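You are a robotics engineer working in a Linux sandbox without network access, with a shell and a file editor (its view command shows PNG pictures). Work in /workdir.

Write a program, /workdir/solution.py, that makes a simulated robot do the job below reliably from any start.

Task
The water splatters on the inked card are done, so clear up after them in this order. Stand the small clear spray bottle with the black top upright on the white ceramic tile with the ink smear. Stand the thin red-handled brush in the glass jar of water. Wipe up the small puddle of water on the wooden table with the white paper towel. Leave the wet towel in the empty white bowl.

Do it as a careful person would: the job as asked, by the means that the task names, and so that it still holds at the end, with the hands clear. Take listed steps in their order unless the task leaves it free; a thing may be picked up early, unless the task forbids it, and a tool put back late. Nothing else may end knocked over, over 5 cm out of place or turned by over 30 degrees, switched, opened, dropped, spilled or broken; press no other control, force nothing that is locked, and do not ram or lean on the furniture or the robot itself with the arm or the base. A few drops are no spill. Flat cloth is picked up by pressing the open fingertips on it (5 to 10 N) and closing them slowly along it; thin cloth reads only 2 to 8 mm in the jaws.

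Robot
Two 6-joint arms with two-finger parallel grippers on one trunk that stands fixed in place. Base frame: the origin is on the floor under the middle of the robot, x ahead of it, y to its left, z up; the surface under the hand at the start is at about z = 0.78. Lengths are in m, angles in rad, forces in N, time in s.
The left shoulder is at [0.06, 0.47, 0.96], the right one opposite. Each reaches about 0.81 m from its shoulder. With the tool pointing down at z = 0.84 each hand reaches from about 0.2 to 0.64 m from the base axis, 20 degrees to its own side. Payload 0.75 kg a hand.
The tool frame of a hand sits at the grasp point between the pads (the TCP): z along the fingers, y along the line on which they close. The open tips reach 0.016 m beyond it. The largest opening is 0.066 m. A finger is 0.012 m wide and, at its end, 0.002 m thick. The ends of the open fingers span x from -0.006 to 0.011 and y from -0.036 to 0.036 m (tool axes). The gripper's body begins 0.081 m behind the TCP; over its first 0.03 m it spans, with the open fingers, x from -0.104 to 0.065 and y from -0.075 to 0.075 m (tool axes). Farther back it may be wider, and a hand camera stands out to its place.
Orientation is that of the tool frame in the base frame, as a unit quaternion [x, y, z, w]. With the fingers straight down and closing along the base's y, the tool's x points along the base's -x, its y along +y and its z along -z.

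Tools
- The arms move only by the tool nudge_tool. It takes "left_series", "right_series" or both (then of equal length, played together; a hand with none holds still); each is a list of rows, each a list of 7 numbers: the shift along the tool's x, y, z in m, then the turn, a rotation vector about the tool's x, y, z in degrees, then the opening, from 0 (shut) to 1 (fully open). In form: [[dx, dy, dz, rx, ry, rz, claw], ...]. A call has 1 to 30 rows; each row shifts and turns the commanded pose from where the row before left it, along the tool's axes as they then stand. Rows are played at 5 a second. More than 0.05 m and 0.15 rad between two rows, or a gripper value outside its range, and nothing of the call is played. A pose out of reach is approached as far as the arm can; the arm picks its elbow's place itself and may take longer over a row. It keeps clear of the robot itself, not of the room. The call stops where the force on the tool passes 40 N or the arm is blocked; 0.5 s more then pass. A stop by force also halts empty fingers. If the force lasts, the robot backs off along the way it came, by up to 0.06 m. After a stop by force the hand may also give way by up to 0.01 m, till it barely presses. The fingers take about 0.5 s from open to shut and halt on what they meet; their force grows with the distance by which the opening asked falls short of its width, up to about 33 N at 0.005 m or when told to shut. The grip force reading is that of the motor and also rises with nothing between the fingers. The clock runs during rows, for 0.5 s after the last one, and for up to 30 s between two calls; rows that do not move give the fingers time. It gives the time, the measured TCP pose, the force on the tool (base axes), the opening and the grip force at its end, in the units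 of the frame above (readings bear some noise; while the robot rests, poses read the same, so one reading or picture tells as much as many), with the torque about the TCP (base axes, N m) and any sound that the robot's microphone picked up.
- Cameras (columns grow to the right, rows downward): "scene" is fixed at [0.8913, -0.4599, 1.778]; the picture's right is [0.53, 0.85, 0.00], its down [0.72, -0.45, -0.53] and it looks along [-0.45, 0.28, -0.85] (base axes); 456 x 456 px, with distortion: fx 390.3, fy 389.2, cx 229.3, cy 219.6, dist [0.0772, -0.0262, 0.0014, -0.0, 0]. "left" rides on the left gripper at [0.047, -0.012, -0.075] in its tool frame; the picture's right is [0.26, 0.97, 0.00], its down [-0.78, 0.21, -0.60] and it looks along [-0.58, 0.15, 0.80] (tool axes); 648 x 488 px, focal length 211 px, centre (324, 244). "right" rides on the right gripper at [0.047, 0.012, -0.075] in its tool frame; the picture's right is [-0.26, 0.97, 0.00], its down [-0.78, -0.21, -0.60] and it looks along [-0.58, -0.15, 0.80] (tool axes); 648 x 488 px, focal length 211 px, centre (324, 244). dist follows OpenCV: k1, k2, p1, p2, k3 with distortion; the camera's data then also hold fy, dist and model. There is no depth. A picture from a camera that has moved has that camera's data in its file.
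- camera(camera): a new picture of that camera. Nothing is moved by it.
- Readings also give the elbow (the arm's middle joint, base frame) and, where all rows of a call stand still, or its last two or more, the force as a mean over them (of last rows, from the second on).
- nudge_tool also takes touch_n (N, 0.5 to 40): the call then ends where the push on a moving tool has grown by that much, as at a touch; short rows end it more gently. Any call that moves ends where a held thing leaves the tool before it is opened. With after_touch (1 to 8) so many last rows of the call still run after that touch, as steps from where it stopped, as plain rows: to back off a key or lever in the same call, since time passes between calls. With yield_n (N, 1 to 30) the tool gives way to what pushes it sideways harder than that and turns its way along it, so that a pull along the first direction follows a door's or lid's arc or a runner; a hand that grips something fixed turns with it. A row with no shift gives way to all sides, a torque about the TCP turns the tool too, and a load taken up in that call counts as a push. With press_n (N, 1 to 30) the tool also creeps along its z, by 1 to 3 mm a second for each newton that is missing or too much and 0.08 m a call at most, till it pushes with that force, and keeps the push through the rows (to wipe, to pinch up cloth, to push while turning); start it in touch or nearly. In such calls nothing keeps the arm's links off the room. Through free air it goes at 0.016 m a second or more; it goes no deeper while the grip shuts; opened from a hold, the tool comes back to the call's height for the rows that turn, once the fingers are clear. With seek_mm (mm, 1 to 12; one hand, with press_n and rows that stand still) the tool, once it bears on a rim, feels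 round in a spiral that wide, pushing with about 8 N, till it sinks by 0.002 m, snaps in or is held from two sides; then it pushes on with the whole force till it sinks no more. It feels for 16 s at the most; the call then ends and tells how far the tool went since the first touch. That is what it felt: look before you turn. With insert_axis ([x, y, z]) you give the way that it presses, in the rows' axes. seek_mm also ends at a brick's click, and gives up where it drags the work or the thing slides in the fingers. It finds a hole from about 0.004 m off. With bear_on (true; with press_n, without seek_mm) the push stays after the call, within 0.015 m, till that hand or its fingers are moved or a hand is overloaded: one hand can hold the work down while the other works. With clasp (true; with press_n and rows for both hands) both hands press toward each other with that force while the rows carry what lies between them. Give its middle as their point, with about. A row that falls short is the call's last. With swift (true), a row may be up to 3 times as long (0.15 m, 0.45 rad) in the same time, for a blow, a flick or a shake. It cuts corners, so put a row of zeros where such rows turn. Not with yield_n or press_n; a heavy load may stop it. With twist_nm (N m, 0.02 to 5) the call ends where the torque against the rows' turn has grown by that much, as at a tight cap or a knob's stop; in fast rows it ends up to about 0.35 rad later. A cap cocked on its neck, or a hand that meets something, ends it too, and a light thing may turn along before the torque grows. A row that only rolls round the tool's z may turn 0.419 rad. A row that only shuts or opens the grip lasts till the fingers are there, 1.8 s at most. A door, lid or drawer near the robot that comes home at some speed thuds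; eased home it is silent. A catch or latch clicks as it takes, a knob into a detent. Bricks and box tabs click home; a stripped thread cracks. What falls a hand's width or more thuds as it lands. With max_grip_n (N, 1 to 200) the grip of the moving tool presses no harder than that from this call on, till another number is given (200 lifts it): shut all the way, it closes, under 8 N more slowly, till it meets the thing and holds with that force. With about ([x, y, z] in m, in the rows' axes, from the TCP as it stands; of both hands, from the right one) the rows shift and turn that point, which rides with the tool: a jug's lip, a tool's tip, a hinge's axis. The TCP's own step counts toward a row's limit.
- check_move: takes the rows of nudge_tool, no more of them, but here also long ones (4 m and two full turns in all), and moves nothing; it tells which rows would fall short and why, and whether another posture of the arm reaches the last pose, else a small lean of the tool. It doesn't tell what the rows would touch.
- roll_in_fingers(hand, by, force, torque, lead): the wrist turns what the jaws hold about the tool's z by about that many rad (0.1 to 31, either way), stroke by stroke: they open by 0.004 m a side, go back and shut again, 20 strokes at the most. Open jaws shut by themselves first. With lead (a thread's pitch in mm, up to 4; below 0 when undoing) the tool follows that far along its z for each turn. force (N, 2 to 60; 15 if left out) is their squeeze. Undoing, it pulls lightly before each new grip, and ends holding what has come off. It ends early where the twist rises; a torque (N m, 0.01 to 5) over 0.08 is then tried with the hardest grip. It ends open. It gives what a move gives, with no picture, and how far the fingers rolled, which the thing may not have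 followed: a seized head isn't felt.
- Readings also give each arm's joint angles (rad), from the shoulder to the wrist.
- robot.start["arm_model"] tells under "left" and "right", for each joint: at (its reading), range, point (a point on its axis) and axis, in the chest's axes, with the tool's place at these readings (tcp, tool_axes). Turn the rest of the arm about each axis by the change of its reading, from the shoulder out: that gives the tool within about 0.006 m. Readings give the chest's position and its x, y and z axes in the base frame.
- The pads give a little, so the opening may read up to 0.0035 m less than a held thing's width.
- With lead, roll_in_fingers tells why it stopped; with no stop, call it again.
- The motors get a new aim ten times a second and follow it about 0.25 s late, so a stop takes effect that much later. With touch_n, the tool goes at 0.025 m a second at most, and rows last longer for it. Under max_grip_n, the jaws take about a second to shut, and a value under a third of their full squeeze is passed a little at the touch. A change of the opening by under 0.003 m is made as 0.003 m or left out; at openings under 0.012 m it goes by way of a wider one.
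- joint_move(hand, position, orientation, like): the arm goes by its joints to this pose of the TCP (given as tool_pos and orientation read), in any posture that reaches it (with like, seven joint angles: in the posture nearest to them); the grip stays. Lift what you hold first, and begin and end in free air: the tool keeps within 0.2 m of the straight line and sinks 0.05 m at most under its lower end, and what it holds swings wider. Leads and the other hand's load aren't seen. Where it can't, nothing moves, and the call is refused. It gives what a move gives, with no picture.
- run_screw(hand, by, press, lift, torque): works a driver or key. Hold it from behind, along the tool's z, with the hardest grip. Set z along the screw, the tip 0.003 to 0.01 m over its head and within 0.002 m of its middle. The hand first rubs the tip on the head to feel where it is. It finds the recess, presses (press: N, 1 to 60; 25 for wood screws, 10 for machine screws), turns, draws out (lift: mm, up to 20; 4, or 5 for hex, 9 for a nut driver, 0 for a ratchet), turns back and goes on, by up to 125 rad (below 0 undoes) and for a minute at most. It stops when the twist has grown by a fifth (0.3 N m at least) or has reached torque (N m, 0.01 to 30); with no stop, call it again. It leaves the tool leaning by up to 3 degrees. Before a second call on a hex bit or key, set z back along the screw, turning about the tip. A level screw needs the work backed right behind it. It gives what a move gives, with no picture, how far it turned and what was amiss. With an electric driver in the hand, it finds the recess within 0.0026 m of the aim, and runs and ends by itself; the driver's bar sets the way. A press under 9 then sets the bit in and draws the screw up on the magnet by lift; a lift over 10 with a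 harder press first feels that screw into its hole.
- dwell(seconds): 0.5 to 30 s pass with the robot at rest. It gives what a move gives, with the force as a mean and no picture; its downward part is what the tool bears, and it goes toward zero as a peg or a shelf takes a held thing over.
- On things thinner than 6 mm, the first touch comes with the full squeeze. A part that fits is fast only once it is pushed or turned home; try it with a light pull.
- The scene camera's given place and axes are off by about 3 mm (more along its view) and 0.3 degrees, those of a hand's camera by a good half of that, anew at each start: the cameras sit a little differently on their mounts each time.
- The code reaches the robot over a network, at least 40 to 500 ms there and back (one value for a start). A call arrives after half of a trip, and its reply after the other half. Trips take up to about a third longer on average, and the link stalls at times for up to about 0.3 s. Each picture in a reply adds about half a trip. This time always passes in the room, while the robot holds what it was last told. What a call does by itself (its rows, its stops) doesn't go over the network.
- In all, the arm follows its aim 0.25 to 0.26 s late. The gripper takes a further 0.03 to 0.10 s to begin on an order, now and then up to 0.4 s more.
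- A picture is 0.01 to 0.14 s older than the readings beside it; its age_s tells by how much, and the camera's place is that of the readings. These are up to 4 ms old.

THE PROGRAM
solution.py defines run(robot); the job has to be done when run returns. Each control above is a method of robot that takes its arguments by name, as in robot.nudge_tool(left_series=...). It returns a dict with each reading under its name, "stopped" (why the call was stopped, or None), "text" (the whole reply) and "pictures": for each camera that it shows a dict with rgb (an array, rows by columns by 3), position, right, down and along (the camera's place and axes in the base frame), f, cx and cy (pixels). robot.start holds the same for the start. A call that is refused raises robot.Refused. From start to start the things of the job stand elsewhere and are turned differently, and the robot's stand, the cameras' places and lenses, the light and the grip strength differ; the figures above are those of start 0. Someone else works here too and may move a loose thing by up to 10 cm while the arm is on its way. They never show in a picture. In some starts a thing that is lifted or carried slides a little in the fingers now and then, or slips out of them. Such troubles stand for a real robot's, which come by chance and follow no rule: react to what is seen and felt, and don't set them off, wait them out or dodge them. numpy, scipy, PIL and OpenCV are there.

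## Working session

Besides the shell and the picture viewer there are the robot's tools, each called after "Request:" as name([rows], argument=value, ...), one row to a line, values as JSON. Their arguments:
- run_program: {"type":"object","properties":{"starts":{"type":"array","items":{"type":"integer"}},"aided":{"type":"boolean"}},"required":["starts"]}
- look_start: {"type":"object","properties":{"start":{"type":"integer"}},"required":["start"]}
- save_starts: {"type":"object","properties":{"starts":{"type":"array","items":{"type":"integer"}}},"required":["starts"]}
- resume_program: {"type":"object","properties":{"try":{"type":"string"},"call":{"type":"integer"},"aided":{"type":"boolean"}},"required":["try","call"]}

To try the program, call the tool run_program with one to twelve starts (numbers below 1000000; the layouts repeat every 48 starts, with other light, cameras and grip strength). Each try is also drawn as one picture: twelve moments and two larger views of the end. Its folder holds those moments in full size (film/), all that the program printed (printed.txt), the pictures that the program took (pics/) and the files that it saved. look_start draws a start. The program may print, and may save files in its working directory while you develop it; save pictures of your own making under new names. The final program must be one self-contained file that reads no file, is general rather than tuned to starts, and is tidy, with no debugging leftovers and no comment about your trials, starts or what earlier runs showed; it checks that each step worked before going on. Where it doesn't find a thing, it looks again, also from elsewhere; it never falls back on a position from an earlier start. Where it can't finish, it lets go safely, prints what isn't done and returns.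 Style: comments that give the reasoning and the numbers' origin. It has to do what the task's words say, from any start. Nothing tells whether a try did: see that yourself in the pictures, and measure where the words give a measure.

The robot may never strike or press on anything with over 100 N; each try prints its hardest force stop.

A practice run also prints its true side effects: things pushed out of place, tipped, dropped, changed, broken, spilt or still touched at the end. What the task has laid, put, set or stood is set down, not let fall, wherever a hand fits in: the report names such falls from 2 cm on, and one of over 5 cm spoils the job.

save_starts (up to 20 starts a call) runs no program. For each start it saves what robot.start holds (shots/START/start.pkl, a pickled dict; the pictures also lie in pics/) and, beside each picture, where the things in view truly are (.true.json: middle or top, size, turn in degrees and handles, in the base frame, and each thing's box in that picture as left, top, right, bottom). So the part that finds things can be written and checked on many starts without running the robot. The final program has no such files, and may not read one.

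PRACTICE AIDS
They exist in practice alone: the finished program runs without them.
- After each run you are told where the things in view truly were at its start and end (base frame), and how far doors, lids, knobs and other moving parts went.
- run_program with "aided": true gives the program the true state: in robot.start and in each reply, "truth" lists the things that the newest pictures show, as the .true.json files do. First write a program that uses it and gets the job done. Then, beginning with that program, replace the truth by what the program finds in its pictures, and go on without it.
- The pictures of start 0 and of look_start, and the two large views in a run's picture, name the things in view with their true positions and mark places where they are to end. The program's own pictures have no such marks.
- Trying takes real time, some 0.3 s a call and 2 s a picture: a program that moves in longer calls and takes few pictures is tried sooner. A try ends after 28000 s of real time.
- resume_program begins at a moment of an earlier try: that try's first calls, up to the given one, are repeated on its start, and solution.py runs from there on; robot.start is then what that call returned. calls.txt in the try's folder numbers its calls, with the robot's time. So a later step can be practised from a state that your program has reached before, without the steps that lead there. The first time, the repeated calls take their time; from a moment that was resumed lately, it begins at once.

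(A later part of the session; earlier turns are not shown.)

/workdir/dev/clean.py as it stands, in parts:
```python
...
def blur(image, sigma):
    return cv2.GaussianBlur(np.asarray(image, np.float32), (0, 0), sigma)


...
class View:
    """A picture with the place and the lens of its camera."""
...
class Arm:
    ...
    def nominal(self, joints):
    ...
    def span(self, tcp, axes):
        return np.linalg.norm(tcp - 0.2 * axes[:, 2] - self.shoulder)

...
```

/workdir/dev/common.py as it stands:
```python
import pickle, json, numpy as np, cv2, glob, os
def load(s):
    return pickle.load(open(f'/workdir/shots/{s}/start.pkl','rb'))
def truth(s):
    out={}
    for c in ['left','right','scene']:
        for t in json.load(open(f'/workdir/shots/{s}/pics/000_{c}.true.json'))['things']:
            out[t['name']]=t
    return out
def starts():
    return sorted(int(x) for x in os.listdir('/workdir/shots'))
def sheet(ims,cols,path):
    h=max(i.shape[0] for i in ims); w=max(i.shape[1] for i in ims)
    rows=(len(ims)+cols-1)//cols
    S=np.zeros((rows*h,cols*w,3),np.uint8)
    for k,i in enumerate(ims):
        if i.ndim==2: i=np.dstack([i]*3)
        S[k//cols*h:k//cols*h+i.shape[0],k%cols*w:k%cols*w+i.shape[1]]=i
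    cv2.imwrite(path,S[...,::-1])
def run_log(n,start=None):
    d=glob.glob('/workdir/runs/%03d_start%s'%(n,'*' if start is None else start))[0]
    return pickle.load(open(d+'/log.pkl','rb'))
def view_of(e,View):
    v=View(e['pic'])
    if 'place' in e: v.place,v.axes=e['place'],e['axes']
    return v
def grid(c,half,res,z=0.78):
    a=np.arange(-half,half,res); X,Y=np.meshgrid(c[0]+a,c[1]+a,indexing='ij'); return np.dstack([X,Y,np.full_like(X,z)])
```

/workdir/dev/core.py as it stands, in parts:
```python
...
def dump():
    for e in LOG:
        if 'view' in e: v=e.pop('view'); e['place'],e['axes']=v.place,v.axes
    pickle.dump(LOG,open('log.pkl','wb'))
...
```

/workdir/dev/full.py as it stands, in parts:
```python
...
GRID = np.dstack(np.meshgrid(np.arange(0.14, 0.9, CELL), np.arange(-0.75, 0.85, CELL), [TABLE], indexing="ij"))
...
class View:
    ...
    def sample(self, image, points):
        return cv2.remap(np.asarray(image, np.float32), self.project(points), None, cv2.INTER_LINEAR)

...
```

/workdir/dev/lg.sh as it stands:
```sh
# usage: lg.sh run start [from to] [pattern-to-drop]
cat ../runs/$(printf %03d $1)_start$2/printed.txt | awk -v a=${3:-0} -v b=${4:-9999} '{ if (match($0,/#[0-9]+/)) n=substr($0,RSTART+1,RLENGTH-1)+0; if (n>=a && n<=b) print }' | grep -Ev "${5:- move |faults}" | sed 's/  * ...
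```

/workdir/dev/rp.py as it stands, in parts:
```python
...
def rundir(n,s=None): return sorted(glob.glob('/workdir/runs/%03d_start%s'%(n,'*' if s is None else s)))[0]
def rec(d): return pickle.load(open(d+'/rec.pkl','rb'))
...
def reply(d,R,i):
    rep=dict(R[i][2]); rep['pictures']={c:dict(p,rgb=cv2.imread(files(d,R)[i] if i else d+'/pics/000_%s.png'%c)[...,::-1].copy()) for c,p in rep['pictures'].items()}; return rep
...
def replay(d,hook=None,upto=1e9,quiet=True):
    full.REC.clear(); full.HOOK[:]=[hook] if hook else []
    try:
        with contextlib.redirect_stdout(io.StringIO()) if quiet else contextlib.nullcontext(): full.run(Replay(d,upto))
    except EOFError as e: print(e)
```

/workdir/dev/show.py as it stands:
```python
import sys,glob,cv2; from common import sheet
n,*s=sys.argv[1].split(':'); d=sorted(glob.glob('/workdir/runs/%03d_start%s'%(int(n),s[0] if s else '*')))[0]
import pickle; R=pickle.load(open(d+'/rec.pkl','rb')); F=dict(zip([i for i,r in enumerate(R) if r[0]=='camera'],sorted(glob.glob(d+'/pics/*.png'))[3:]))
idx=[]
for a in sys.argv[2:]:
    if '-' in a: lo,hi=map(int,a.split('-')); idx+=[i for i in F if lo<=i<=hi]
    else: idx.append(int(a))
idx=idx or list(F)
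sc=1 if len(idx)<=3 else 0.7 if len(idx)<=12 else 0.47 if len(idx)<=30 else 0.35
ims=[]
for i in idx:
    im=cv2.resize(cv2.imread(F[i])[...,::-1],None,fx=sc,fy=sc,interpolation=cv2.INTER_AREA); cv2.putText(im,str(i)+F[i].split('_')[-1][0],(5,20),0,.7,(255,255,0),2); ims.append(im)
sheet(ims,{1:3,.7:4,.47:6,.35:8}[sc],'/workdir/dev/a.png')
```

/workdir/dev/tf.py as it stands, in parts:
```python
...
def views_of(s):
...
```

View /workdir/start0/pics/000_scene.png

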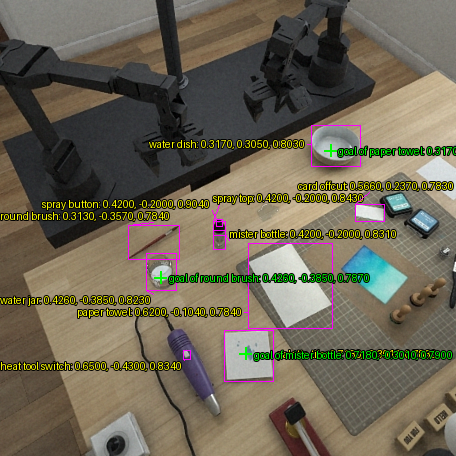

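```bash
cd /workdir; ls runs; ls runs/012_start0 runs/012_start0/film; sh dev/lg.sh 12 0 2>/dev/null | head -0; cd dev; sh lg.sh 12 0 55 110 faults 170
```

```text
004_start0
005_start0
006_start1
007_start1
007_start2
008_start0
009_start0
010_start5
011_start2
012_start0
runs/012_start0:
calls.txt
film
film.png
pics
printed.txt
rec.pkl
solution.py

runs/012_start0/film:
00_0s.png
01_65s.png
02_86s.png
03_109s.png
04_133s.png
05_180s.png
06_215s.png
07_268s.png
08_322s.png
09_417s.png
10_452s.png
11_469s.png
 #55 refind brush 0.99 c [0.311 -0.352 0.788] foot [0.301 -0.266 0.788] d [-1. -1. 4.] ang 0.4 tilt 90 TRUE [0.313, -0.357, 0.784] yaw 97.0 tilt 0 z [0.78, 0.788]
#56 120s r move [0.316 -0.411 0.825] err [-1 1 -2] 0.3 lean 33 q[-0.3 0.1 2.5 1. 0.8 0.5] F[3 -2 7] o0.0299
 #57 refind brush 1.22 c [0.311 -0.35 0.789] foot [0.301 -0.265 0.789] d [0. 1. 1.] ang 0.1 tilt 90 TRUE [0.313, -0.357, 0.784] yaw 97.0 tilt 0 z [0.78, 0.788]
#58 121s r move [0.316 -0.41 0.806] err [0 1 -1] 0.3 lean 33 q[-0.3 0.2 2.5 1. 0.7 0.5] F[-10 2 6] o0.0299
 #59 refind brush 0.99 c [0.312 -0.35 0.792] foot [0.302 -0.264 0.792] d [1. 1. 3.] ang 0.1 tilt 90 TRUE [0.313, -0.357, 0.784] yaw 97.0 tilt 0 z [0.78, 0.788]
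#60 123s r move [0.317 -0.409 0.806] err [0 0 -1] 0.3 lean 33 q[-0.3 0.2 2.5 1. 0.7 0.5] F[2 -1 -11] o0.0161
#61 124s r jaws (0.25, 4) {'press': 3} [0.32 -0.41 0.806] q[-0.3 0.2 2.5 1. 0.7 0.5] F[-1 1 1] o0.0161
#62 126s r jaws (0.0, 3) {'press': 3, 'max_grip_n': 200} [0.323 -0.41 0.805] q[-0.3 0.2 2.5 1. 0.7 0.4] F[-1 -1 6] o0.0000
TROUBLE the jaws missed the brush
#63 128s r move [0.323 -0.41 1.02] err [-1 -4 -6] lean 33 q[-0.3 -0.3 2.2 0.7 1.4 1.1] F[1 0 -10] o0.0000
#64 132s r move [0.293 -0.359 1.02] err [3 2 -2] 0.4 lean 7 q[0.4 -0.4 2.1 0.1 1.3 0.] F[12 2 5] o0.0655
 #66 note jar True 0.738 [0.425 -0.383 0.78] TRUE [0.426, -0.385, 0.823] yaw -146.0 tilt 0 z [0.78, 0.866]
 #66 note brush True 1.055 [0.311 -0.351 0.78] [0.111 -0.994 0.] TRUE [0.313, -0.357, 0.784] yaw 97.0 tilt 0 z [0.78, 0.788]
#67 139s r move [0.308 -0.431 1.02] err [-1 2 -3] 0.9 lean 27 q[-0.3 -0.4 2.2 0.6 1.4 1.1] F[3 0 5] o0.0297
#68 141s r move [0.308 -0.431 0.869] err [3 -6 4] 0.6 lean 26 q[-0.3 -0.1 2.5 0.7 0.9 0.8] F[1 -2 7] o0.0297
 #69 refind brush 0.99 c [0.312 -0.351 0.788] foot [0.301 -0.266 0.788] d [-0. -0. 4.] ang 0.4 tilt 90 TRUE [0.313, -0.357, 0.784] yaw 97.0 tilt 0 z [0.78, 0.788]
#70 143s r move [0.315 -0.396 0.826] err [-1 2 -2] 0.4 lean 26 q[-0.1 0. 2.5 0.9 0.6 0.7] F[2 -2 7] o0.0297
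 #71 refind brush 1.12 c [0.311 -0.351 0.786] foot [0.301 -0.266 0.786] d [-1. 0. -2.] ang 0.5 tilt 90 TRUE [0.313, -0.357, 0.784] yaw 97.0 tilt 0 z [0.78, 0.788]
#72 145s r move [0.315 -0.396 0.803] err [1 0 0] 0.3 lean 26 q[-0.1 0.1 2.5 1. 0.6 0.6] F[4 0 7] o0.0297
 #73 refind brush 0.98 c [0.312 -0.348 0.79] foot [0.302 -0.263 0.79] d [1. 3. 4.] ang 0.5 tilt 90 TRUE [0.313, -0.357, 0.784] yaw 97.0 tilt 0 z [0.78, 0.788]
#74 146s r move [0.315 -0.394 0.805] err [-1 0 0] 0.3 lean 26 q[-0.1 0.1 2.5 1. 0.6 0.6] F[11 -2 -10] o0.0166
#75 148s r jaws (0.25, 4) {'press': 3} [0.316 -0.392 0.805] q[-0.1 0.1 2.5 1. 0.6 0.6] F[7 -3 1] o0.0166
#76 149s r jaws (0.0, 3) {'press': 3, 'max_grip_n': 200} [0.316 -0.392 0.802] q[-0.1 0.1 2.5 1. 0.6 0.6] F[-2 -1 7] o0.0000
TROUBLE the jaws missed the brush
#77 152s r move [0.316 -0.392 1.02] err [0 -1 -10] lean 26 q[-0.1 -0.4 2.2 0.6 1.3 1.2] F[2 -2 -9] o0.0000
#78 156s r move [0.293 -0.359 1.02] err [3 -2 3] 0.6 lean 8 q[0.4 -0.5 2.1 0.1 1.3 0.] F[13 3 6] o0.0658
 #80 note jar True 0.760 [0.425 -0.38 0.78] TRUE [0.426, -0.385, 0.823] yaw -146.0 tilt 0 z [0.78, 0.866]
 #80 note brush True 1.060 [0.31 -0.35 0.78] [0.11 -0.994 0.] TRUE [0.311, -0.357, 0.784] yaw 97.0 tilt 22 z [0.778, 0.789]
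#81 163s r move [0.309 -0.453 1.02] err [-2 2 0] 0.9 lean 34 q[-0.5 -0.3 2.1 0.7 1.5 1.] F[1 1 5] o0.0297
#82 165s r move [0.309 -0.453 0.864] err [4 -2 1] 0.4 lean 32 q[-0.5 -0. 2.4 0.8 1. 0.6] F[1 -2 7] o0.0297
 #83 refind brush 1.08 c [0.308 -0.349 0.783] foot [0.296 -0.264 0.783] d [-4. 1. -1.] ang 1.6 tilt 90 TRUE [0.311, -0.357, 0.784] yaw 97.0 tilt 22 z [0.778, 0.789]
#84 167s r move [0.314 -0.408 0.821] err [-2 1 -1] 0.4 lean 33 q[-0.3 0.1 2.5 1. 0.8 0.5] F[3 -2 6] o0.0297
 #85 refind brush 1.23 c [0.311 -0.35 0.787] foot [0.3 -0.265 0.787] d [4. -1. 4.] ang 1.0 tilt 90 TRUE [0.311, -0.357, 0.784] yaw 97.0 tilt 22 z [0.778, 0.789]
#86 169s r move [0.315 -0.409 0.804] err [0 0 0] 0.4 lean 33 q[-0.3 0.2 2.5 1. 0.7 0.5] F[-10 2 7] o0.0297
 #87 refind brush 0.99 c [0.31 -0.35 0.791] foot [0.3 -0.264 0.791] d [-0. 1. 4.] ang 0.2 tilt 90 TRUE [0.311, -0.357, 0.784] yaw 97.0 tilt 22 z [0.778, 0.789]
#88 170s r move [0.315 -0.409 0.806] err [0 -2 -1] 0.3 lean 33 q[-0.3 0.2 2.5 1. 0.7 0.5] F[1 2 -8] o0.0168
#89 172s r jaws (0.25, 4) {'press': 3} [0.317 -0.41 0.805] q[-0.3 0.2 2.5 1. 0.7 0.4] F[-3 0 4] o0.0168
#90 173s r jaws (0.0, 3) {'press': 3, 'max_grip_n': 200} [0.318 -0.41 0.803] q[-0.3 0.2 2.5 1. 0.7 0.4] F[-7 0 7] o0.0000
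TROUBLE the jaws missed the brush
#91 176s r move [0.318 -0.41 1.02] err [0 1 -7] lean 33 q[-0.3 -0.3 2.2 0.7 1.4 1.1] F[1 0 -9] o0.0000
#92 180s r move [0.292 -0.359 1.02] err [1 0 -1] 0.7 lean 8 q[0.4 -0.5 2.2 0.1 1.3 0.] F[12 4 6] o0.0655
 #94 note jar True 0.743 [0.425 -0.383 0.78] TRUE [0.426, -0.385, 0.823] yaw -146.0 tilt 0 z [0.78, 0.866]
 #94 note brush True 1.036 [0.31 -0.351 0.78] [0.107 -0.994 0.] TRUE [0.311, -0.357, 0.784] yaw 97.0 tilt 22 z [0.778, 0.789]
#95 187s r move [0.309 -0.453 1.02] err [-2 1 1] 0.8 lean 33 q[-0.5 -0.3 2.1 0.7 1.5 1.] F[2 1 5] o0.0297
#96 188s r move [0.309 -0.453 0.864] err [1 -2 2] 0.7 lean 33 q[-0.5 -0. 2.4 0.8 1. 0.6] F[2 -3 7] o0.0297
 #97 refind brush 1.22 c [0.309 -0.351 0.787] foot [0.299 -0.265 0.787] d [-2. -0. 3.] ang 0.7 tilt 90 TRUE [0.311, -0.357, 0.784] yaw 97.0 tilt 22 z [0.778, 0.789]
#98 191s r move [0.314 -0.41 0.825] err [-1 1 -2] 0.6 lean 33 q[-0.3 0.1 2.5 1. 0.8 0.6] F[-2 -1 5] o0.0297
 #99 refind brush 1.21 c [0.31 -0.351 0.787] foot [0.299 -0.265 0.787] d [1. -0. -0.] ang 0.3 tilt 90 TRUE [0.311, -0.357, 0.784] yaw 97.0 tilt 22 z [0.778, 0.789]
#100 192s r move [0.315 -0.41 0.804] err [-1 -1 0] 0.3 lean 33 q[-0.3 0.2 2.5 1. 0.7 0.5] F[-5 3 6] o0.0297
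 #101 refind brush 0.99 c [0.31 -0.35 0.791] foot [0.3 -0.265 0.791] d [0. 1. 4.] ang 0.3 tilt 90 TRUE [0.311, -0.357, 0.784] yaw 97.0 tilt 22 z [0.778, 0.789]
#102 194s r move [0.315 -0.409 0.805] err [2 -1 -1] 0.5 lean 33 q[-0.3 0.2 2.5 1. 0.7 0.5] F[12 -4 -10] o0.0166
#103 195s r jaws (0.25, 4) {'press': 3} [0.318 -0.41 0.804] q[-0.3 0.2 2.5 1. 0.7 0.4] F[5 -2 2] o0.0166
#104 197s r jaws (0.0, 3) {'press': 3, 'max_grip_n': 200} [0.321 -0.41 0.802] q[-0.3 0.2 2.5 1.1 0.7 0.4] F[4 -3 6] o0.0000
TROUBLE the jaws missed the brush
#105 199s r move [0.321 -0.41 1.02] err [-3 -3 -10] lean 33 q[-0.3 -0.3 2.2 0.7 1.4 1.1] F[2 -2 -9] o0.0000
#106 204s r move [0.291 -0.359 1.02] err [3 0 3] 0.7 lean 7 q[0.4 -0.5 2.1 0.1 1.3 0.] F[12 4 6] o0.0658
 #108 note jar True 0.758 [0.425 -0.383 0.78] TRUE [0.426, -0.385, 0.823] yaw -146.0 tilt 0 z [0.78, 0.866]
 #108 note brush True 1.029 [0.31 -0.35 0.78] [0.11 -0.994 0.] TRUE [0.311, -0.357, 0.784] yaw 97.0 tilt 22 z [0.778, 0.789]
#109 211s r move [0.309 -0.453 1.02] err [-1 3 -2] 1.1 lean 34 q[-0.5 -0.3 2.2 0.7 1.5 1.] F[2 1 6] o0.0297
#110 212s r move [0.309 -0.453 0.864] err [-1 -1 3] 0.5 lean 33 q[-0.5 -0. 2.4 0.8 1. 0.6] F[1 -2 7] o0.0297
```

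```bash
cd /workdir/dev; sh lg.sh 12 0 118 300 "faults" 150 | cut -c1-150 | head -90; python show.py 12 118-300
```

```text
#118 220s r jaws (0.0, 3) {'press': 3, 'max_grip_n': 200} [0.317 -0.41 0.802] q[-0.3 0.2 2.5 1.1 0.7 0.4] F[-1 0 7] o0.0000
TROUBLE the jaws missed the brush
#119 223s r move [0.317 -0.41 1.02] err [1 -1 -8] lean 33 q[-0.3 -0.3 2.2 0.7 1.4 1.1] F[1 -1 -8] o0.0000
#120 227s r move [0.17 -0.27 1.04] err [2 -1 0] 1.0 lean 1 q[1. -0.5 2.1 0.1 1.5 0.4] F[-4 -9 -6] o0.0658
#121 230s l move [0.366 0.034 1.02] err [-2 1 -3] 0.6 lean 17 q[1. 0.4 1.1 -0.1 1.3 -0.] F[-12 15 -6] o0.0660
 water 45.4375 0.0
#124 234s l move [0.17 0.27 1.04] err [3 -2 -3] 0.4 lean 0 q[1.1 -0.4 2. -0.1 1.5 0.4] F[6 -9 2] o0.0660
#125 237s r move [0.527 -0.159 1.02] err [-2 1 -5] 0.6 lean 28 q[0.5 0.3 1.3 0.1 0.9 0.] F[-15 -9 -4] o0.0658
 #127 note towel True 0.028 [0.618 -0.101 0.78] TRUE [0.62, -0.104, 0.784] yaw None tilt None z 0.787
#128 239s r move [0.532 -0.153 1.02] err [-1 1 0] 0.7 lean 22 q[0.5 0.5 1.1 0.4 1.3 -0.6] F[-22 -9 -8] o0.0658
#129 241s r move [0.592 -0.118 0.869] err [1 0 3] 0.2 lean 22 q[0.5 0.9 0.9 0.4 1.1 -0.6] F[-24 -12 -1] o0.0658
#130 243s r move [0.592 -0.118 0.811] err [1 1 -4] 0.5 lean 22 q[0.5 0.9 0.9 0.4 0.9 -0.7] F[4 2 6] o0.0658
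#131 244s r move [0.592 -0.118 0.811] err [-4 0 -3] 1.2 lean 21 q[0.5 0.9 0.9 0.4 0.9 -0.7] F[8 6 -6] o0.0658
#132 245s r move [0.592 -0.118 0.811] err [4 -1 0] 0.9 lean 23 q[0.5 0.9 0.9 0.4 0.9 -0.7] F[27 14 -6] o0.0658
 paper 1.0 0.7742566510172144
#134 248s r jaws (1.0, 8) {'press': 6} [0.604 -0.115 0.814] q[0.5 0.9 0.9 0.4 0.9 -0.7] F[-1 -1 5] o0.0658
#135 252s r jaws (0.0, 10) {'press': 6, 'max_grip_n': 200} [0.603 -0.109 0.799] q[0.5 1. 1. 0.4 0.8 -0.7] F[-13 -7 11] o0.0000
TROUBLE the jaws missed the towel
#136 255s r move [0.551 -0.139 1.02] err [-2 1 -36] lean 23 q[0.5 0.6 1. 0.4 1.2 -0.6] F[3 0 -7] o0.0000
#137 258s r move [0.17 -0.27 1.04] err [3 -3 -3] 1.0 lean 1 q[1. -0.5 2.1 0.1 1.5 0.4] F[7 9 4] o0.0658
#138 261s l move [0.366 0.034 1.02] err [0 -1 7] 0.3 lean 17 q[1. 0.5 1.1 -0.1 1.3 -0.] F[-11 15 -6] o0.0660
 water 41.5625 0.0
#141 265s l move [0.17 0.27 1.04] err [0 2 -7] 0.7 lean 1 q[1.1 -0.4 2.1 -0.1 1.5 0.3] F[7 -8 3] o0.0660
#142 268s r move [0.527 -0.161 1.02] err [-1 0 0] 0.6 lean 28 q[0.5 0.3 1.3 0.1 0.9 0.] F[-16 -10 -5] o0.0658
 #144 note towel True 0.028 [0.611 -0.108 0.78] TRUE [0.612, -0.112, 0.784] yaw None tilt None z 0.787
#145 270s r move [0.541 -0.15 1.02] err [-1 1 -2] 0.5 lean 22 q[0.5 0.5 1. 0.4 1.3 -0.6] F[-22 -10 -9] o0.0658
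#146 272s r move [0.585 -0.125 0.869] err [5 1 1] 0.6 lean 23 q[0.5 0.8 0.9 0.4 1. -0.7] F[-15 -8 2] o0.0658
#147 274s r move [0.585 -0.125 0.811] err [-2 0 1] 0.4 lean 22 q[0.5 0.9 1. 0.4 0.9 -0.7] F[4 2 4] o0.0658
 paper 1.0 0.7809187279151943
#149 277s r jaws (1.0, 8) {'press': 6} [0.583 -0.122 0.798] q[0.5 0.9 1.1 0.4 0.8 -0.7] F[-11 -7 11] o0.0658
#150 282s r jaws (0.0, 10) {'press': 6, 'max_grip_n': 200} [0.583 -0.118 0.798] q[0.5 0.9 1. 0.4 0.8 -0.7] F[2 1 12] o0.0018
#151 284s r move [0.583 -0.118 0.858] err [-3 -4 -10] 1.3 lean 21 q[0.5 0.8 1. 0.4 1. -0.6] F[1 0 -8] o0.0018
#152 287s r move [0.585 -0.125 0.969] err [2 -2 6] 0.7 lean 22 q[0.5 0.8 0.7 0.4 1.3 -0.6] F[-25 -12 -7] o0.0018
#155 291s r move [0.302 -0.043 0.963] err [-2 3 -4] 0.5 lean 24 q[1.1 0.2 1.7 0. 0.8 0.3] F[10 16 1] o0.0018
#156 294s r move [0.302 -0.043 0.803] err [1 -2 0] 0.3 lean 24 q[1. 0.4 1.9 -0.1 0.3 0.4] F[2 3 7] o0.0018
#157 296s r jaws (0.0, 3) {'press': 3} [0.303 -0.044 0.799] q[1. 0.5 1.9 -0.1 0.3 0.4] F[-2 -2 10] o0.0018
TROUBLE stopped in row 27 (right hand): the force on the tool passed its limit at 40 N (the readings are from after the stop); the commanded pose is n
#163 329s r move [0.492 -0.059 1.02] err [67 65 -191] lean 24 q[0.7 1.1 0.6 0.1 1. -0.] F[-27 -23 0] o0.0018
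TROUBLE stopped in row 3 (right hand): the force on the tool passed its limit at 40 N (the readings are from after the stop); the commanded pose is no
#164 330s r move [0.486 -0.063 1.02] err [63 59 -196] lean 22 q[0.7 1. 0.7 0.1 1. -0.] F[-26 -23 1] o0.0018
TROUBLE stopped in row 3 (right hand): the force on the tool passed its limit at 40 N (the readings are from after the stop); the commanded pose is no
#165 332s r move [0.484 -0.066 1.02] err [2 1 -24] lean 20 q[0.7 0.5 1.1 0.1 1.2 -0.] F[20 19 3] o0.0018
#166 336s r move [0.17 -0.27 1.04] err [2 1 -1] 0.7 lean 1 q[1. -0.5 2.1 0.1 1.5 0.4] F[6 10 4] o0.0658
#167 338s l move [0.366 0.034 1.02] err [2 2 -2] 0.7 lean 17 q[1. 0.4 1.1 -0.1 1.3 -0.] F[-11 15 -6] o0.0660
 water 28.375000000000004 0.07330677290836653
#170 342s l move [0.17 0.27 1.04] err [-1 -4 -3] 0.9 lean 1 q[1.1 -0.4 2.1 -0.1 1.5 0.4] F[7 -9 3] o0.0660
#171 345s r move [0.519 -0.168 1.02] err [-5 0 -5] 0.7 lean 28 q[0.5 0.3 1.4 0.2 0.9 0.] F[-16 -8 -4] o0.0658
 #173 note towel True 0.005 [0.47 -0.043 0.78] TRUE [0.488, -0.055, 0.795] yaw None tilt None z 0.821
#174 348s r move [0.427 -0.101 1.02] err [1 2 3] 0.3 lean 12 q[0.8 0.5 1.1 -0.1 1.5 1.1] F[-15 -17 -8] o0.0658
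#175 350s r move [0.472 -0.048 0.868] err [1 0 1] 0.2 lean 12 q[0.8 0.8 0.9 -0.1 1.3 1.2] F[-18 -19 -2] o0.0658
#176 352s r move [0.472 -0.048 0.81] err [0 2 -1] 0.3 lean 12 q[0.8 0.9 1. -0.1 1.1 1.2] F[3 2 6] o0.0658
 paper 0.8737335 0.8036951501154734
#178 355s r jaws (1.0, 8) {'press': 6} [0.471 -0.045 0.797] q[0.8 0.9 1. -0.1 1.1 1.2] F[-10 -12 12] o0.0660
#179 364s r jaws (0.0, 10) {'press': 6, 'max_grip_n': 200} [0.474 -0.043 0.796] q[0.8 0.9 1. -0.1 1.1 1.2] F[10 10 13] o0.0028
#180 367s r move [0.474 -0.043 0.856] err [-5 -1 -7] 1.5 lean 11 q[0.8 0.8 0.9 -0.1 1.2 1.2] F[-1 -2 -8] o0.0028
#181 369s r move [0.472 -0.048 0.968] err [1 -2 0] 0.4 lean 12 q[0.8 0.8 0.7 -0.1 1.6 1.1] F[-22 -22 -9] o0.0028
#184 373s r move [0.302 -0.133 0.963] err [2 0 0] 0.8 lean 13 q[0.9 0. 1.9 0.1 1. 0.2] F[11 13 2] o0.0028
#185 376s r move [0.302 -0.133 0.803] err [-3 0 1] 0.7 lean 12 q[0.9 0.3 2.1 0.1 0.5 0.2] F[1 3 7] o0.0028
#186 377s r jaws (0.0, 3) {'press': 3} [0.299 -0.133 0.797] q[0.9 0.4 2.1 0.1 0.5 0.2] F[-1 1 9] o0.0028
TROUBLE stopped in row 27 (right hand): the force on the tool passed its limit at 40 N (the readings are from after the stop); the commanded pose is n
#194 425s r move [0.476 -0.112 1.02] err [-3 -2 11] lean 15 q[0.7 0.4 1.1 0.1 1.3 -0.] F[20 16 6] o0.0028
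#195 426s r move [0.428 -0.087 1.02] err [1 0 2] 0.3 lean 17 q[0.8 0.3 1.3 0.1 1.2 0.] F[18 16 5] o0.0655
 #197 note towel True 0.002 [0.464 -0.108 0.78] TRUE [0.471, -0.126, 0.795] yaw None tilt None z 0.822
#198 430s r move [0.17 -0.27 1.04] err [2 -1 -4] 0.9 lean 1 q[1. -0.5 2.1 0.1 1.5 0.4] F[7 10 4] o0.0655
#199 434s l move [0.445 -0.064 1.02] err [2 -1 1] 0.9 lean 41 q[1. 0.7 0.8 -0.4 1. 0.4] F[-12 21 -6] o0.0660
#200 435s l move [0.455 -0.081 0.869] err [1 0 -5] 0.2 lean 42 q[1. 0.9 1. -0.5 0.6 0.6] F[1 -3 4] o0.0660
#201 437s l move [0.455 -0.081 0.811] err [1 1 2] 0.4 lean 42 q[1. 1. 1. -0.6 0.5 0.6] F[0 -2 5] o0.0660
 paper 0.9408006 0.7904761904761904
#203 440s l jaws (1.0, 8) {'press': 6} [0.455 -0.082 0.799] q[1. 1. 1. -0.6 0.5 0.7] F[-8 12 11] o0.0660
#204 443s l jaws (0.0, 10) {'press': 6, 'max_grip_n': 200} [0.456 -0.084 0.8] q[1. 1. 1. -0.6 0.5 0.7] F[-2 -2 12] o0.0018
#205 446s l move [0.456 -0.084 0.86] err [1 2 -7] 0.9 lean 42 q[1. 0.9 1. -0.5 0.6 0.6] F[6 -12 -7] o0.0018
#206 448s l move [0.455 -0.081 0.969] err [-2 -2 -2] 0.6 lean 42 q[1. 0.8 0.8 -0.4 0.9 0.4] F[0 -1 -8] o0.0018
#209 452s l move [0.318 0.312 0.97] err [-1 3 -3] 0.5 lean 1 q[0.6 -0.1 2. -0.1 1.2 -0.] F[12 -7 0] o0.0018
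 #211 note bowl True 0.748 [0.318 0.312 0.78] TRUE [0.317, 0.305, 0.803] yaw -84.0 tilt 0 z [0.78, 0.826]
#212 453s l move [0.318 0.312 0.96] err [0 0 0] 0.4 lean 0 q[0.6 -0.1 2.1 -0.1 1.2 0.] F[1 0 6] o0.0018
#213 456s l move [0.318 0.312 0.816] err [1 -3 0] 0.7 lean 0 q[0.6 0.2 2.3 -0.1 0.7 0.] F[2 -2 6] o0.0018
 #215 note bowl True 0.554 [0.32 0.31 0.78] TRUE [0.317, 0.305, 0.803] yaw -84.0 tilt 0 z [0.78, 0.826]
#216 463s l jaws (0.5, 3) {} [0.318 0.31 0.815] q[0.6 0.2 2.3 -0.1 0.7 0.] F[2 -2 5] o0.0329
#217 466s l move [0.318 0.312 0.93] err [1 2 2] 0.9 lean 1 q[0.6 -0.1 2.1 -0.1 1.1 -0.] F[2 -1 -9] o0.0329
#218 468s l move [0.318 0.314 1.02] err [-1 1 -1] lean 0 q[0.6 -0.2 1.9 -0.1 1.4 -0.] F[3 0 -8] o0.0329
#219 469s l move [0.266 0.344 1.02] err [1 -2 0] 0.4 lean 18 q[0.6 -0.6 2.3 -0.1 1.1 0.] F[10 -4 4] o0.0660
cpu 61 calls 222
 
```

View /workdir/dev/a.png

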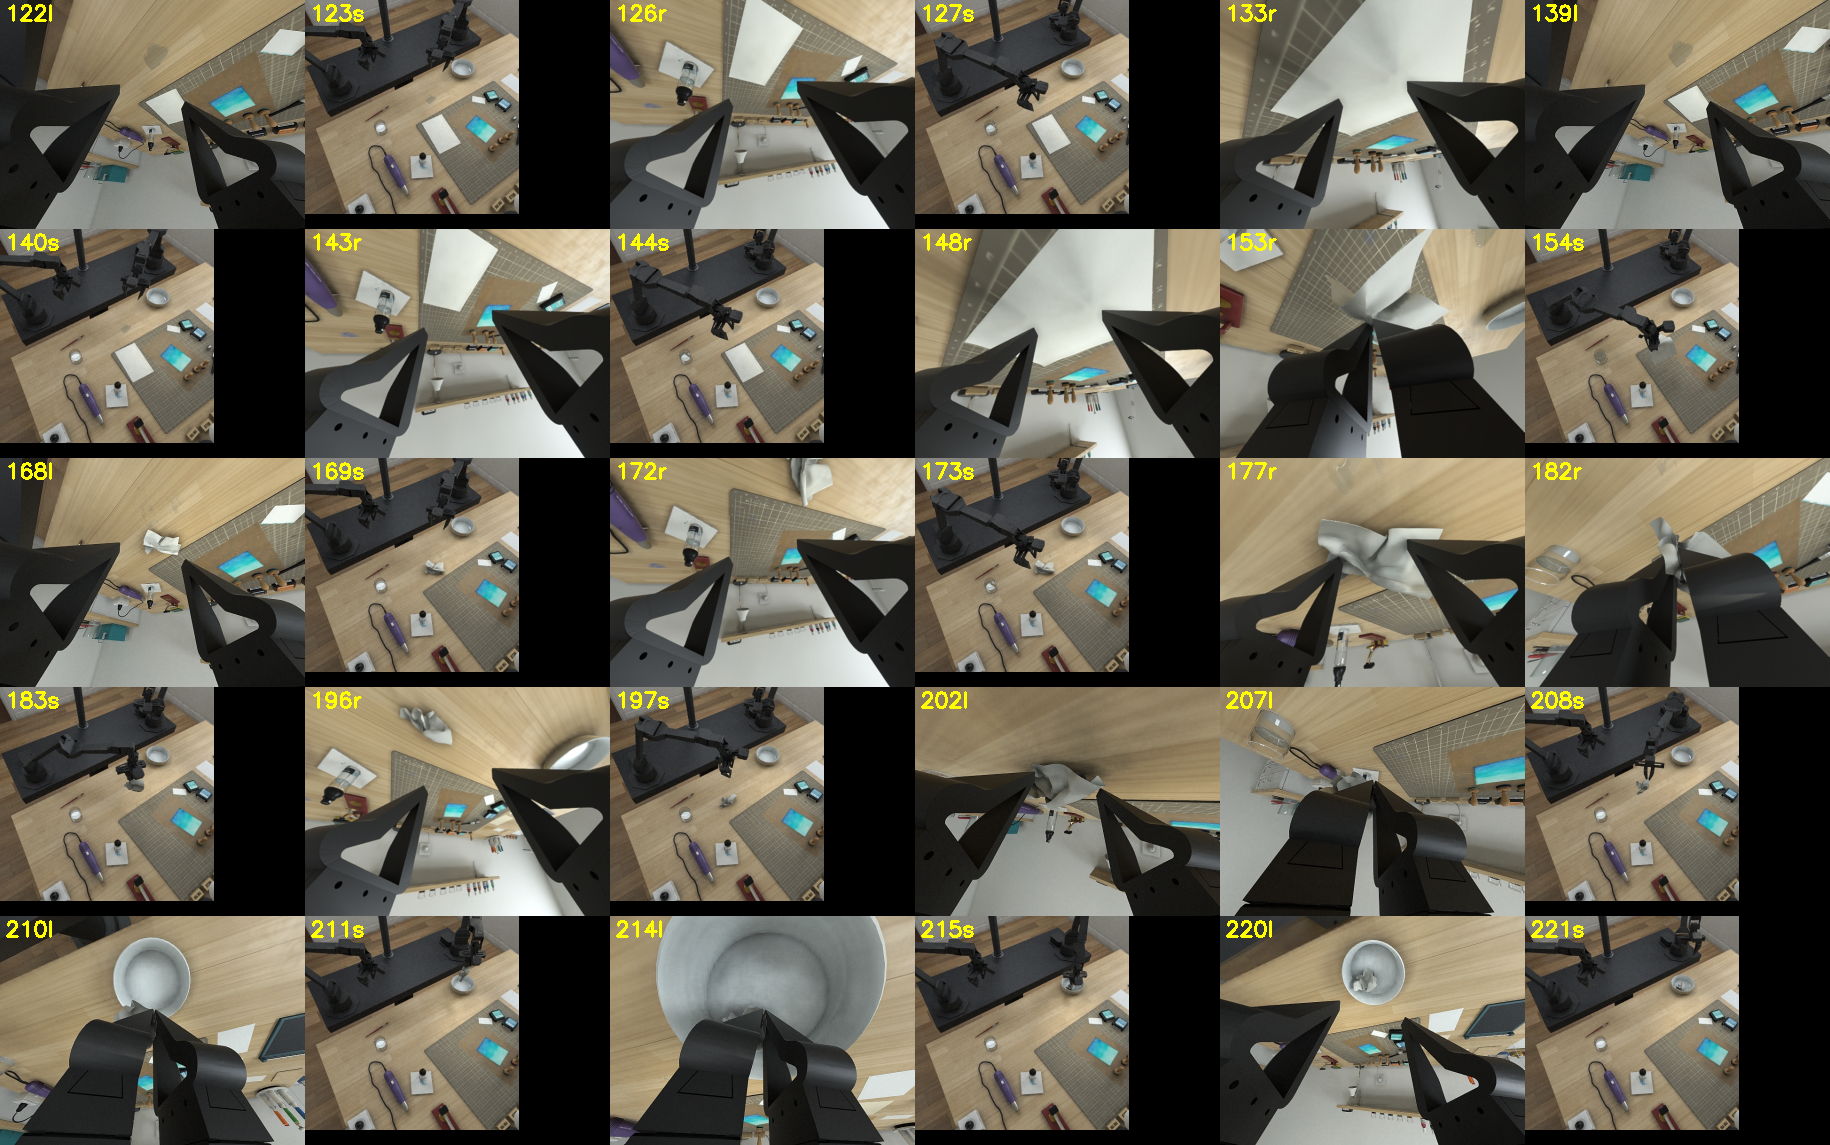

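```bash
cd /workdir/dev; cat > w2.py <<'E'
from rp import *
import full
out=[]
f0=full.find_water
def fw(view,allowed):
    w,j=f0(view,allowed); out.append((view,allowed,w,j)); return w,j
full.find_water=fw
replay(rundir(12),upto=172)
pickle.dump(out,open('water12.pkl','wb'))
ims=[]
for view,allowed,w,j in out:
    i0,i1=np.where(allowed); sl=np.s_[i0.min()-10:i0.min()+130,i1.min()-10:i1.min()+130]
    im=view.sample(view.rgb,GRID)[sl].astype(np.uint8); a=im.copy(); a[w[sl]]=(255,0,0); a[~j[sl]]//=2
    wet=np.clip(view.sample(view.shades['wet'],GRID)[sl]*400+100,0,255).astype(np.uint8)
    ims+= [cv2.resize(x,None,fx=3,fy=3,interpolation=cv2.INTER_NEAREST) for x in (im,wet,a)]
sheet(ims,3,'a.png')
E
time python w2.py
```

```text
diverged at 173
real	0m55.197s
user	0m55.514s
sys	0m2.658s
```

View /workdir/dev/a.png

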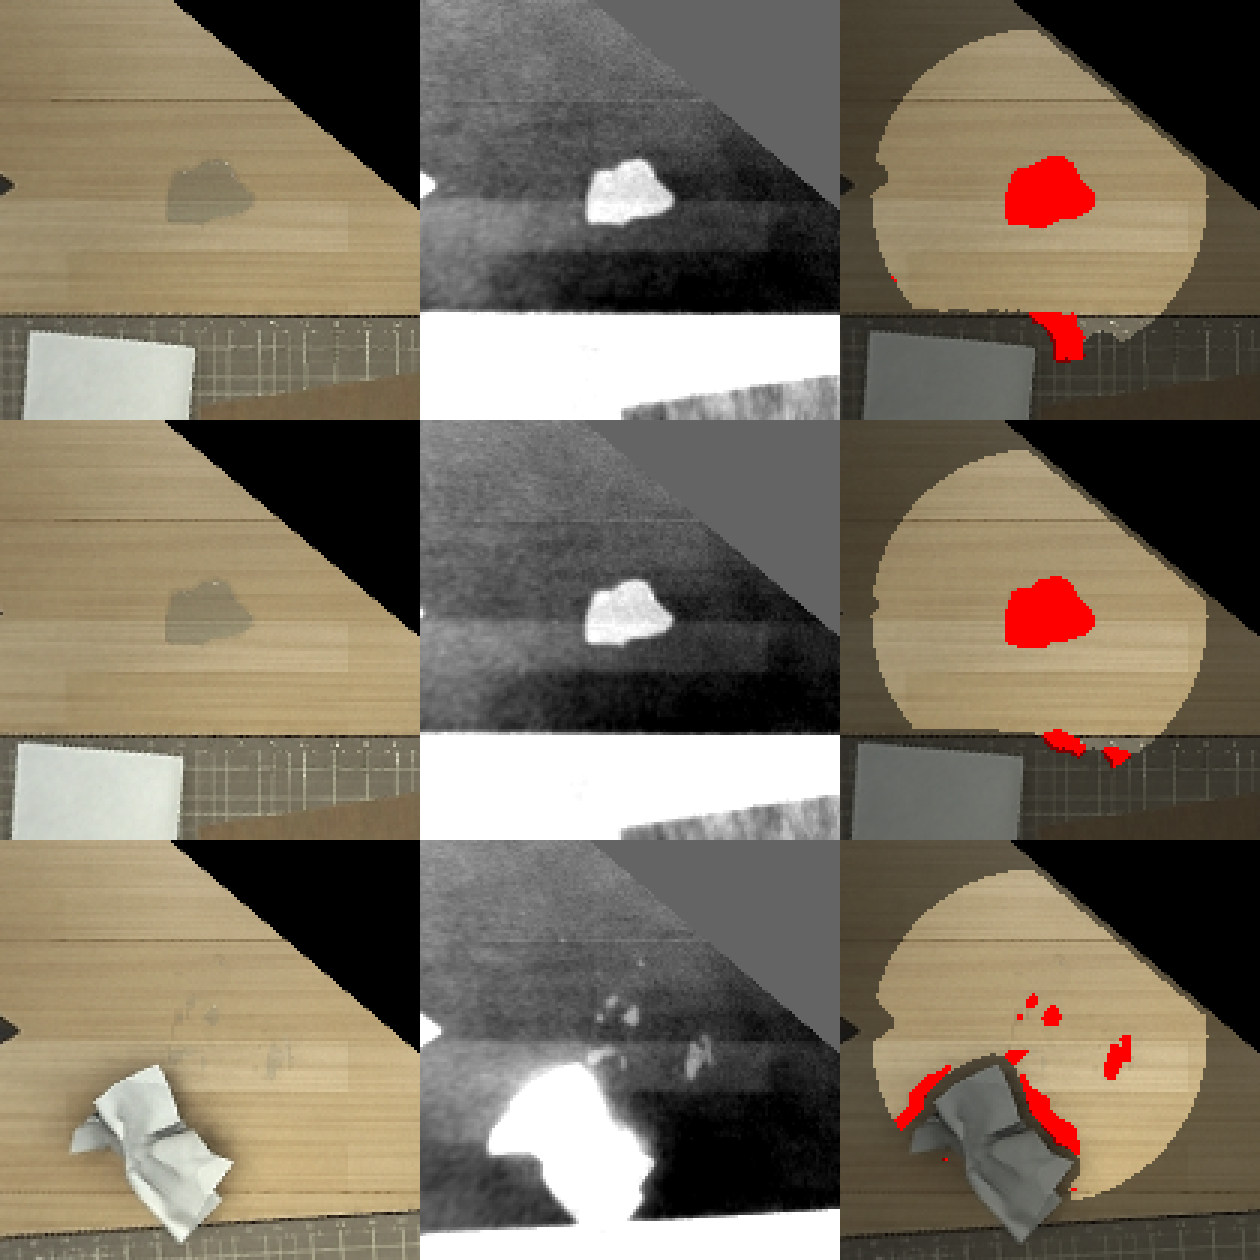

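```bash
cd /workdir/dev; cat > w3.py <<'E'
from tf import *
rows=[]
for s in range(0,60,3):
    V=views_of(s); T=truth(s); y0=T['mister bottle']['centre'][1]
    for cam,v in V.items():
        r=[]
        for x0,x1,ya,yb in [(0.51,0.53,y0+0.02,y0+0.3),(0.385,0.41,y0+0.165,y0+0.195),(0.58,0.66,y0+0.06,y0+0.13)]:
            m=(GRID[...,0]>x0)&(GRID[...,0]<x1)&(GRID[...,1]>ya)&(GRID[...,1]<yb)&(v.sample(v.free,GRID)>.99)
            r+=[np.median(v.sample(v.shades[k],GRID)[m]) if m.sum()>30 else np.nan for k in('pale','light','wet')]
        rows.append(r)
print('mat pale light wet | puddle | towel'); print(np.nanpercentile(rows,[0,5,50,95,100],axis=0).round(2))
E
python w3.py; cat > w4.py <<'E'
from rp import *
d=rundir(12); R=rec(d)
class Rb: start=reply(d,R,0)
a=Arm(Rb,'right')
for q in (0.5,0.6,0.7,0.8,0.9,1.0,1.1,1.3):
    j=np.array([0,0.8,q,0,1.0,0]); p,A,J=a.nominal(j); print(q,round(a.span(p,A),3))
ims=[]
for i in (168,177,196,202,210,214,220):
    rep=reply(d,R,i); c=list(rep['pictures'])[0]; v=View(rep['pictures'][c],View(Rb.start['pictures'][c]).wood)
    g=np.hypot(*np.gradient(blur(v.shades['light'],1)))
    ims.append(cv2.resize(np.vstack([v.rgb[:300]]+[np.dstack([np.clip(x[:300]*255,0,255).astype(np.uint8)]*3) for x in (v.shades['grey'],v.shades['white'],g*20)]),None,fx=.4,fy=.4,interpolation=cv2.INTER_AREA))
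sheet(ims,7,'a.png')
E
python w4.py
```

```text
mat pale light wet | puddle | towel
[[-0.04 -0.3  -0.17 -0.04 -0.14 -0.01  0.78  0.34  0.23]
 [ 0.45 -0.21  0.49  0.1  -0.12  0.16  0.91  0.36  0.37]
 [ 0.59 -0.13  0.75  0.24 -0.08  0.34  1.02  0.42  0.49]
 [ 0.7   0.03  0.9   0.33 -0.    0.4   1.12  0.46  0.56]
 [ 0.96  0.31  0.99  0.37  0.09  0.42  1.13  0.49  0.63]]
0.5 0.599
0.6 0.593
0.7 0.587
0.8 0.578
0.9 0.569
1.0 0.557
1.1 0.545
1.3 0.516
```

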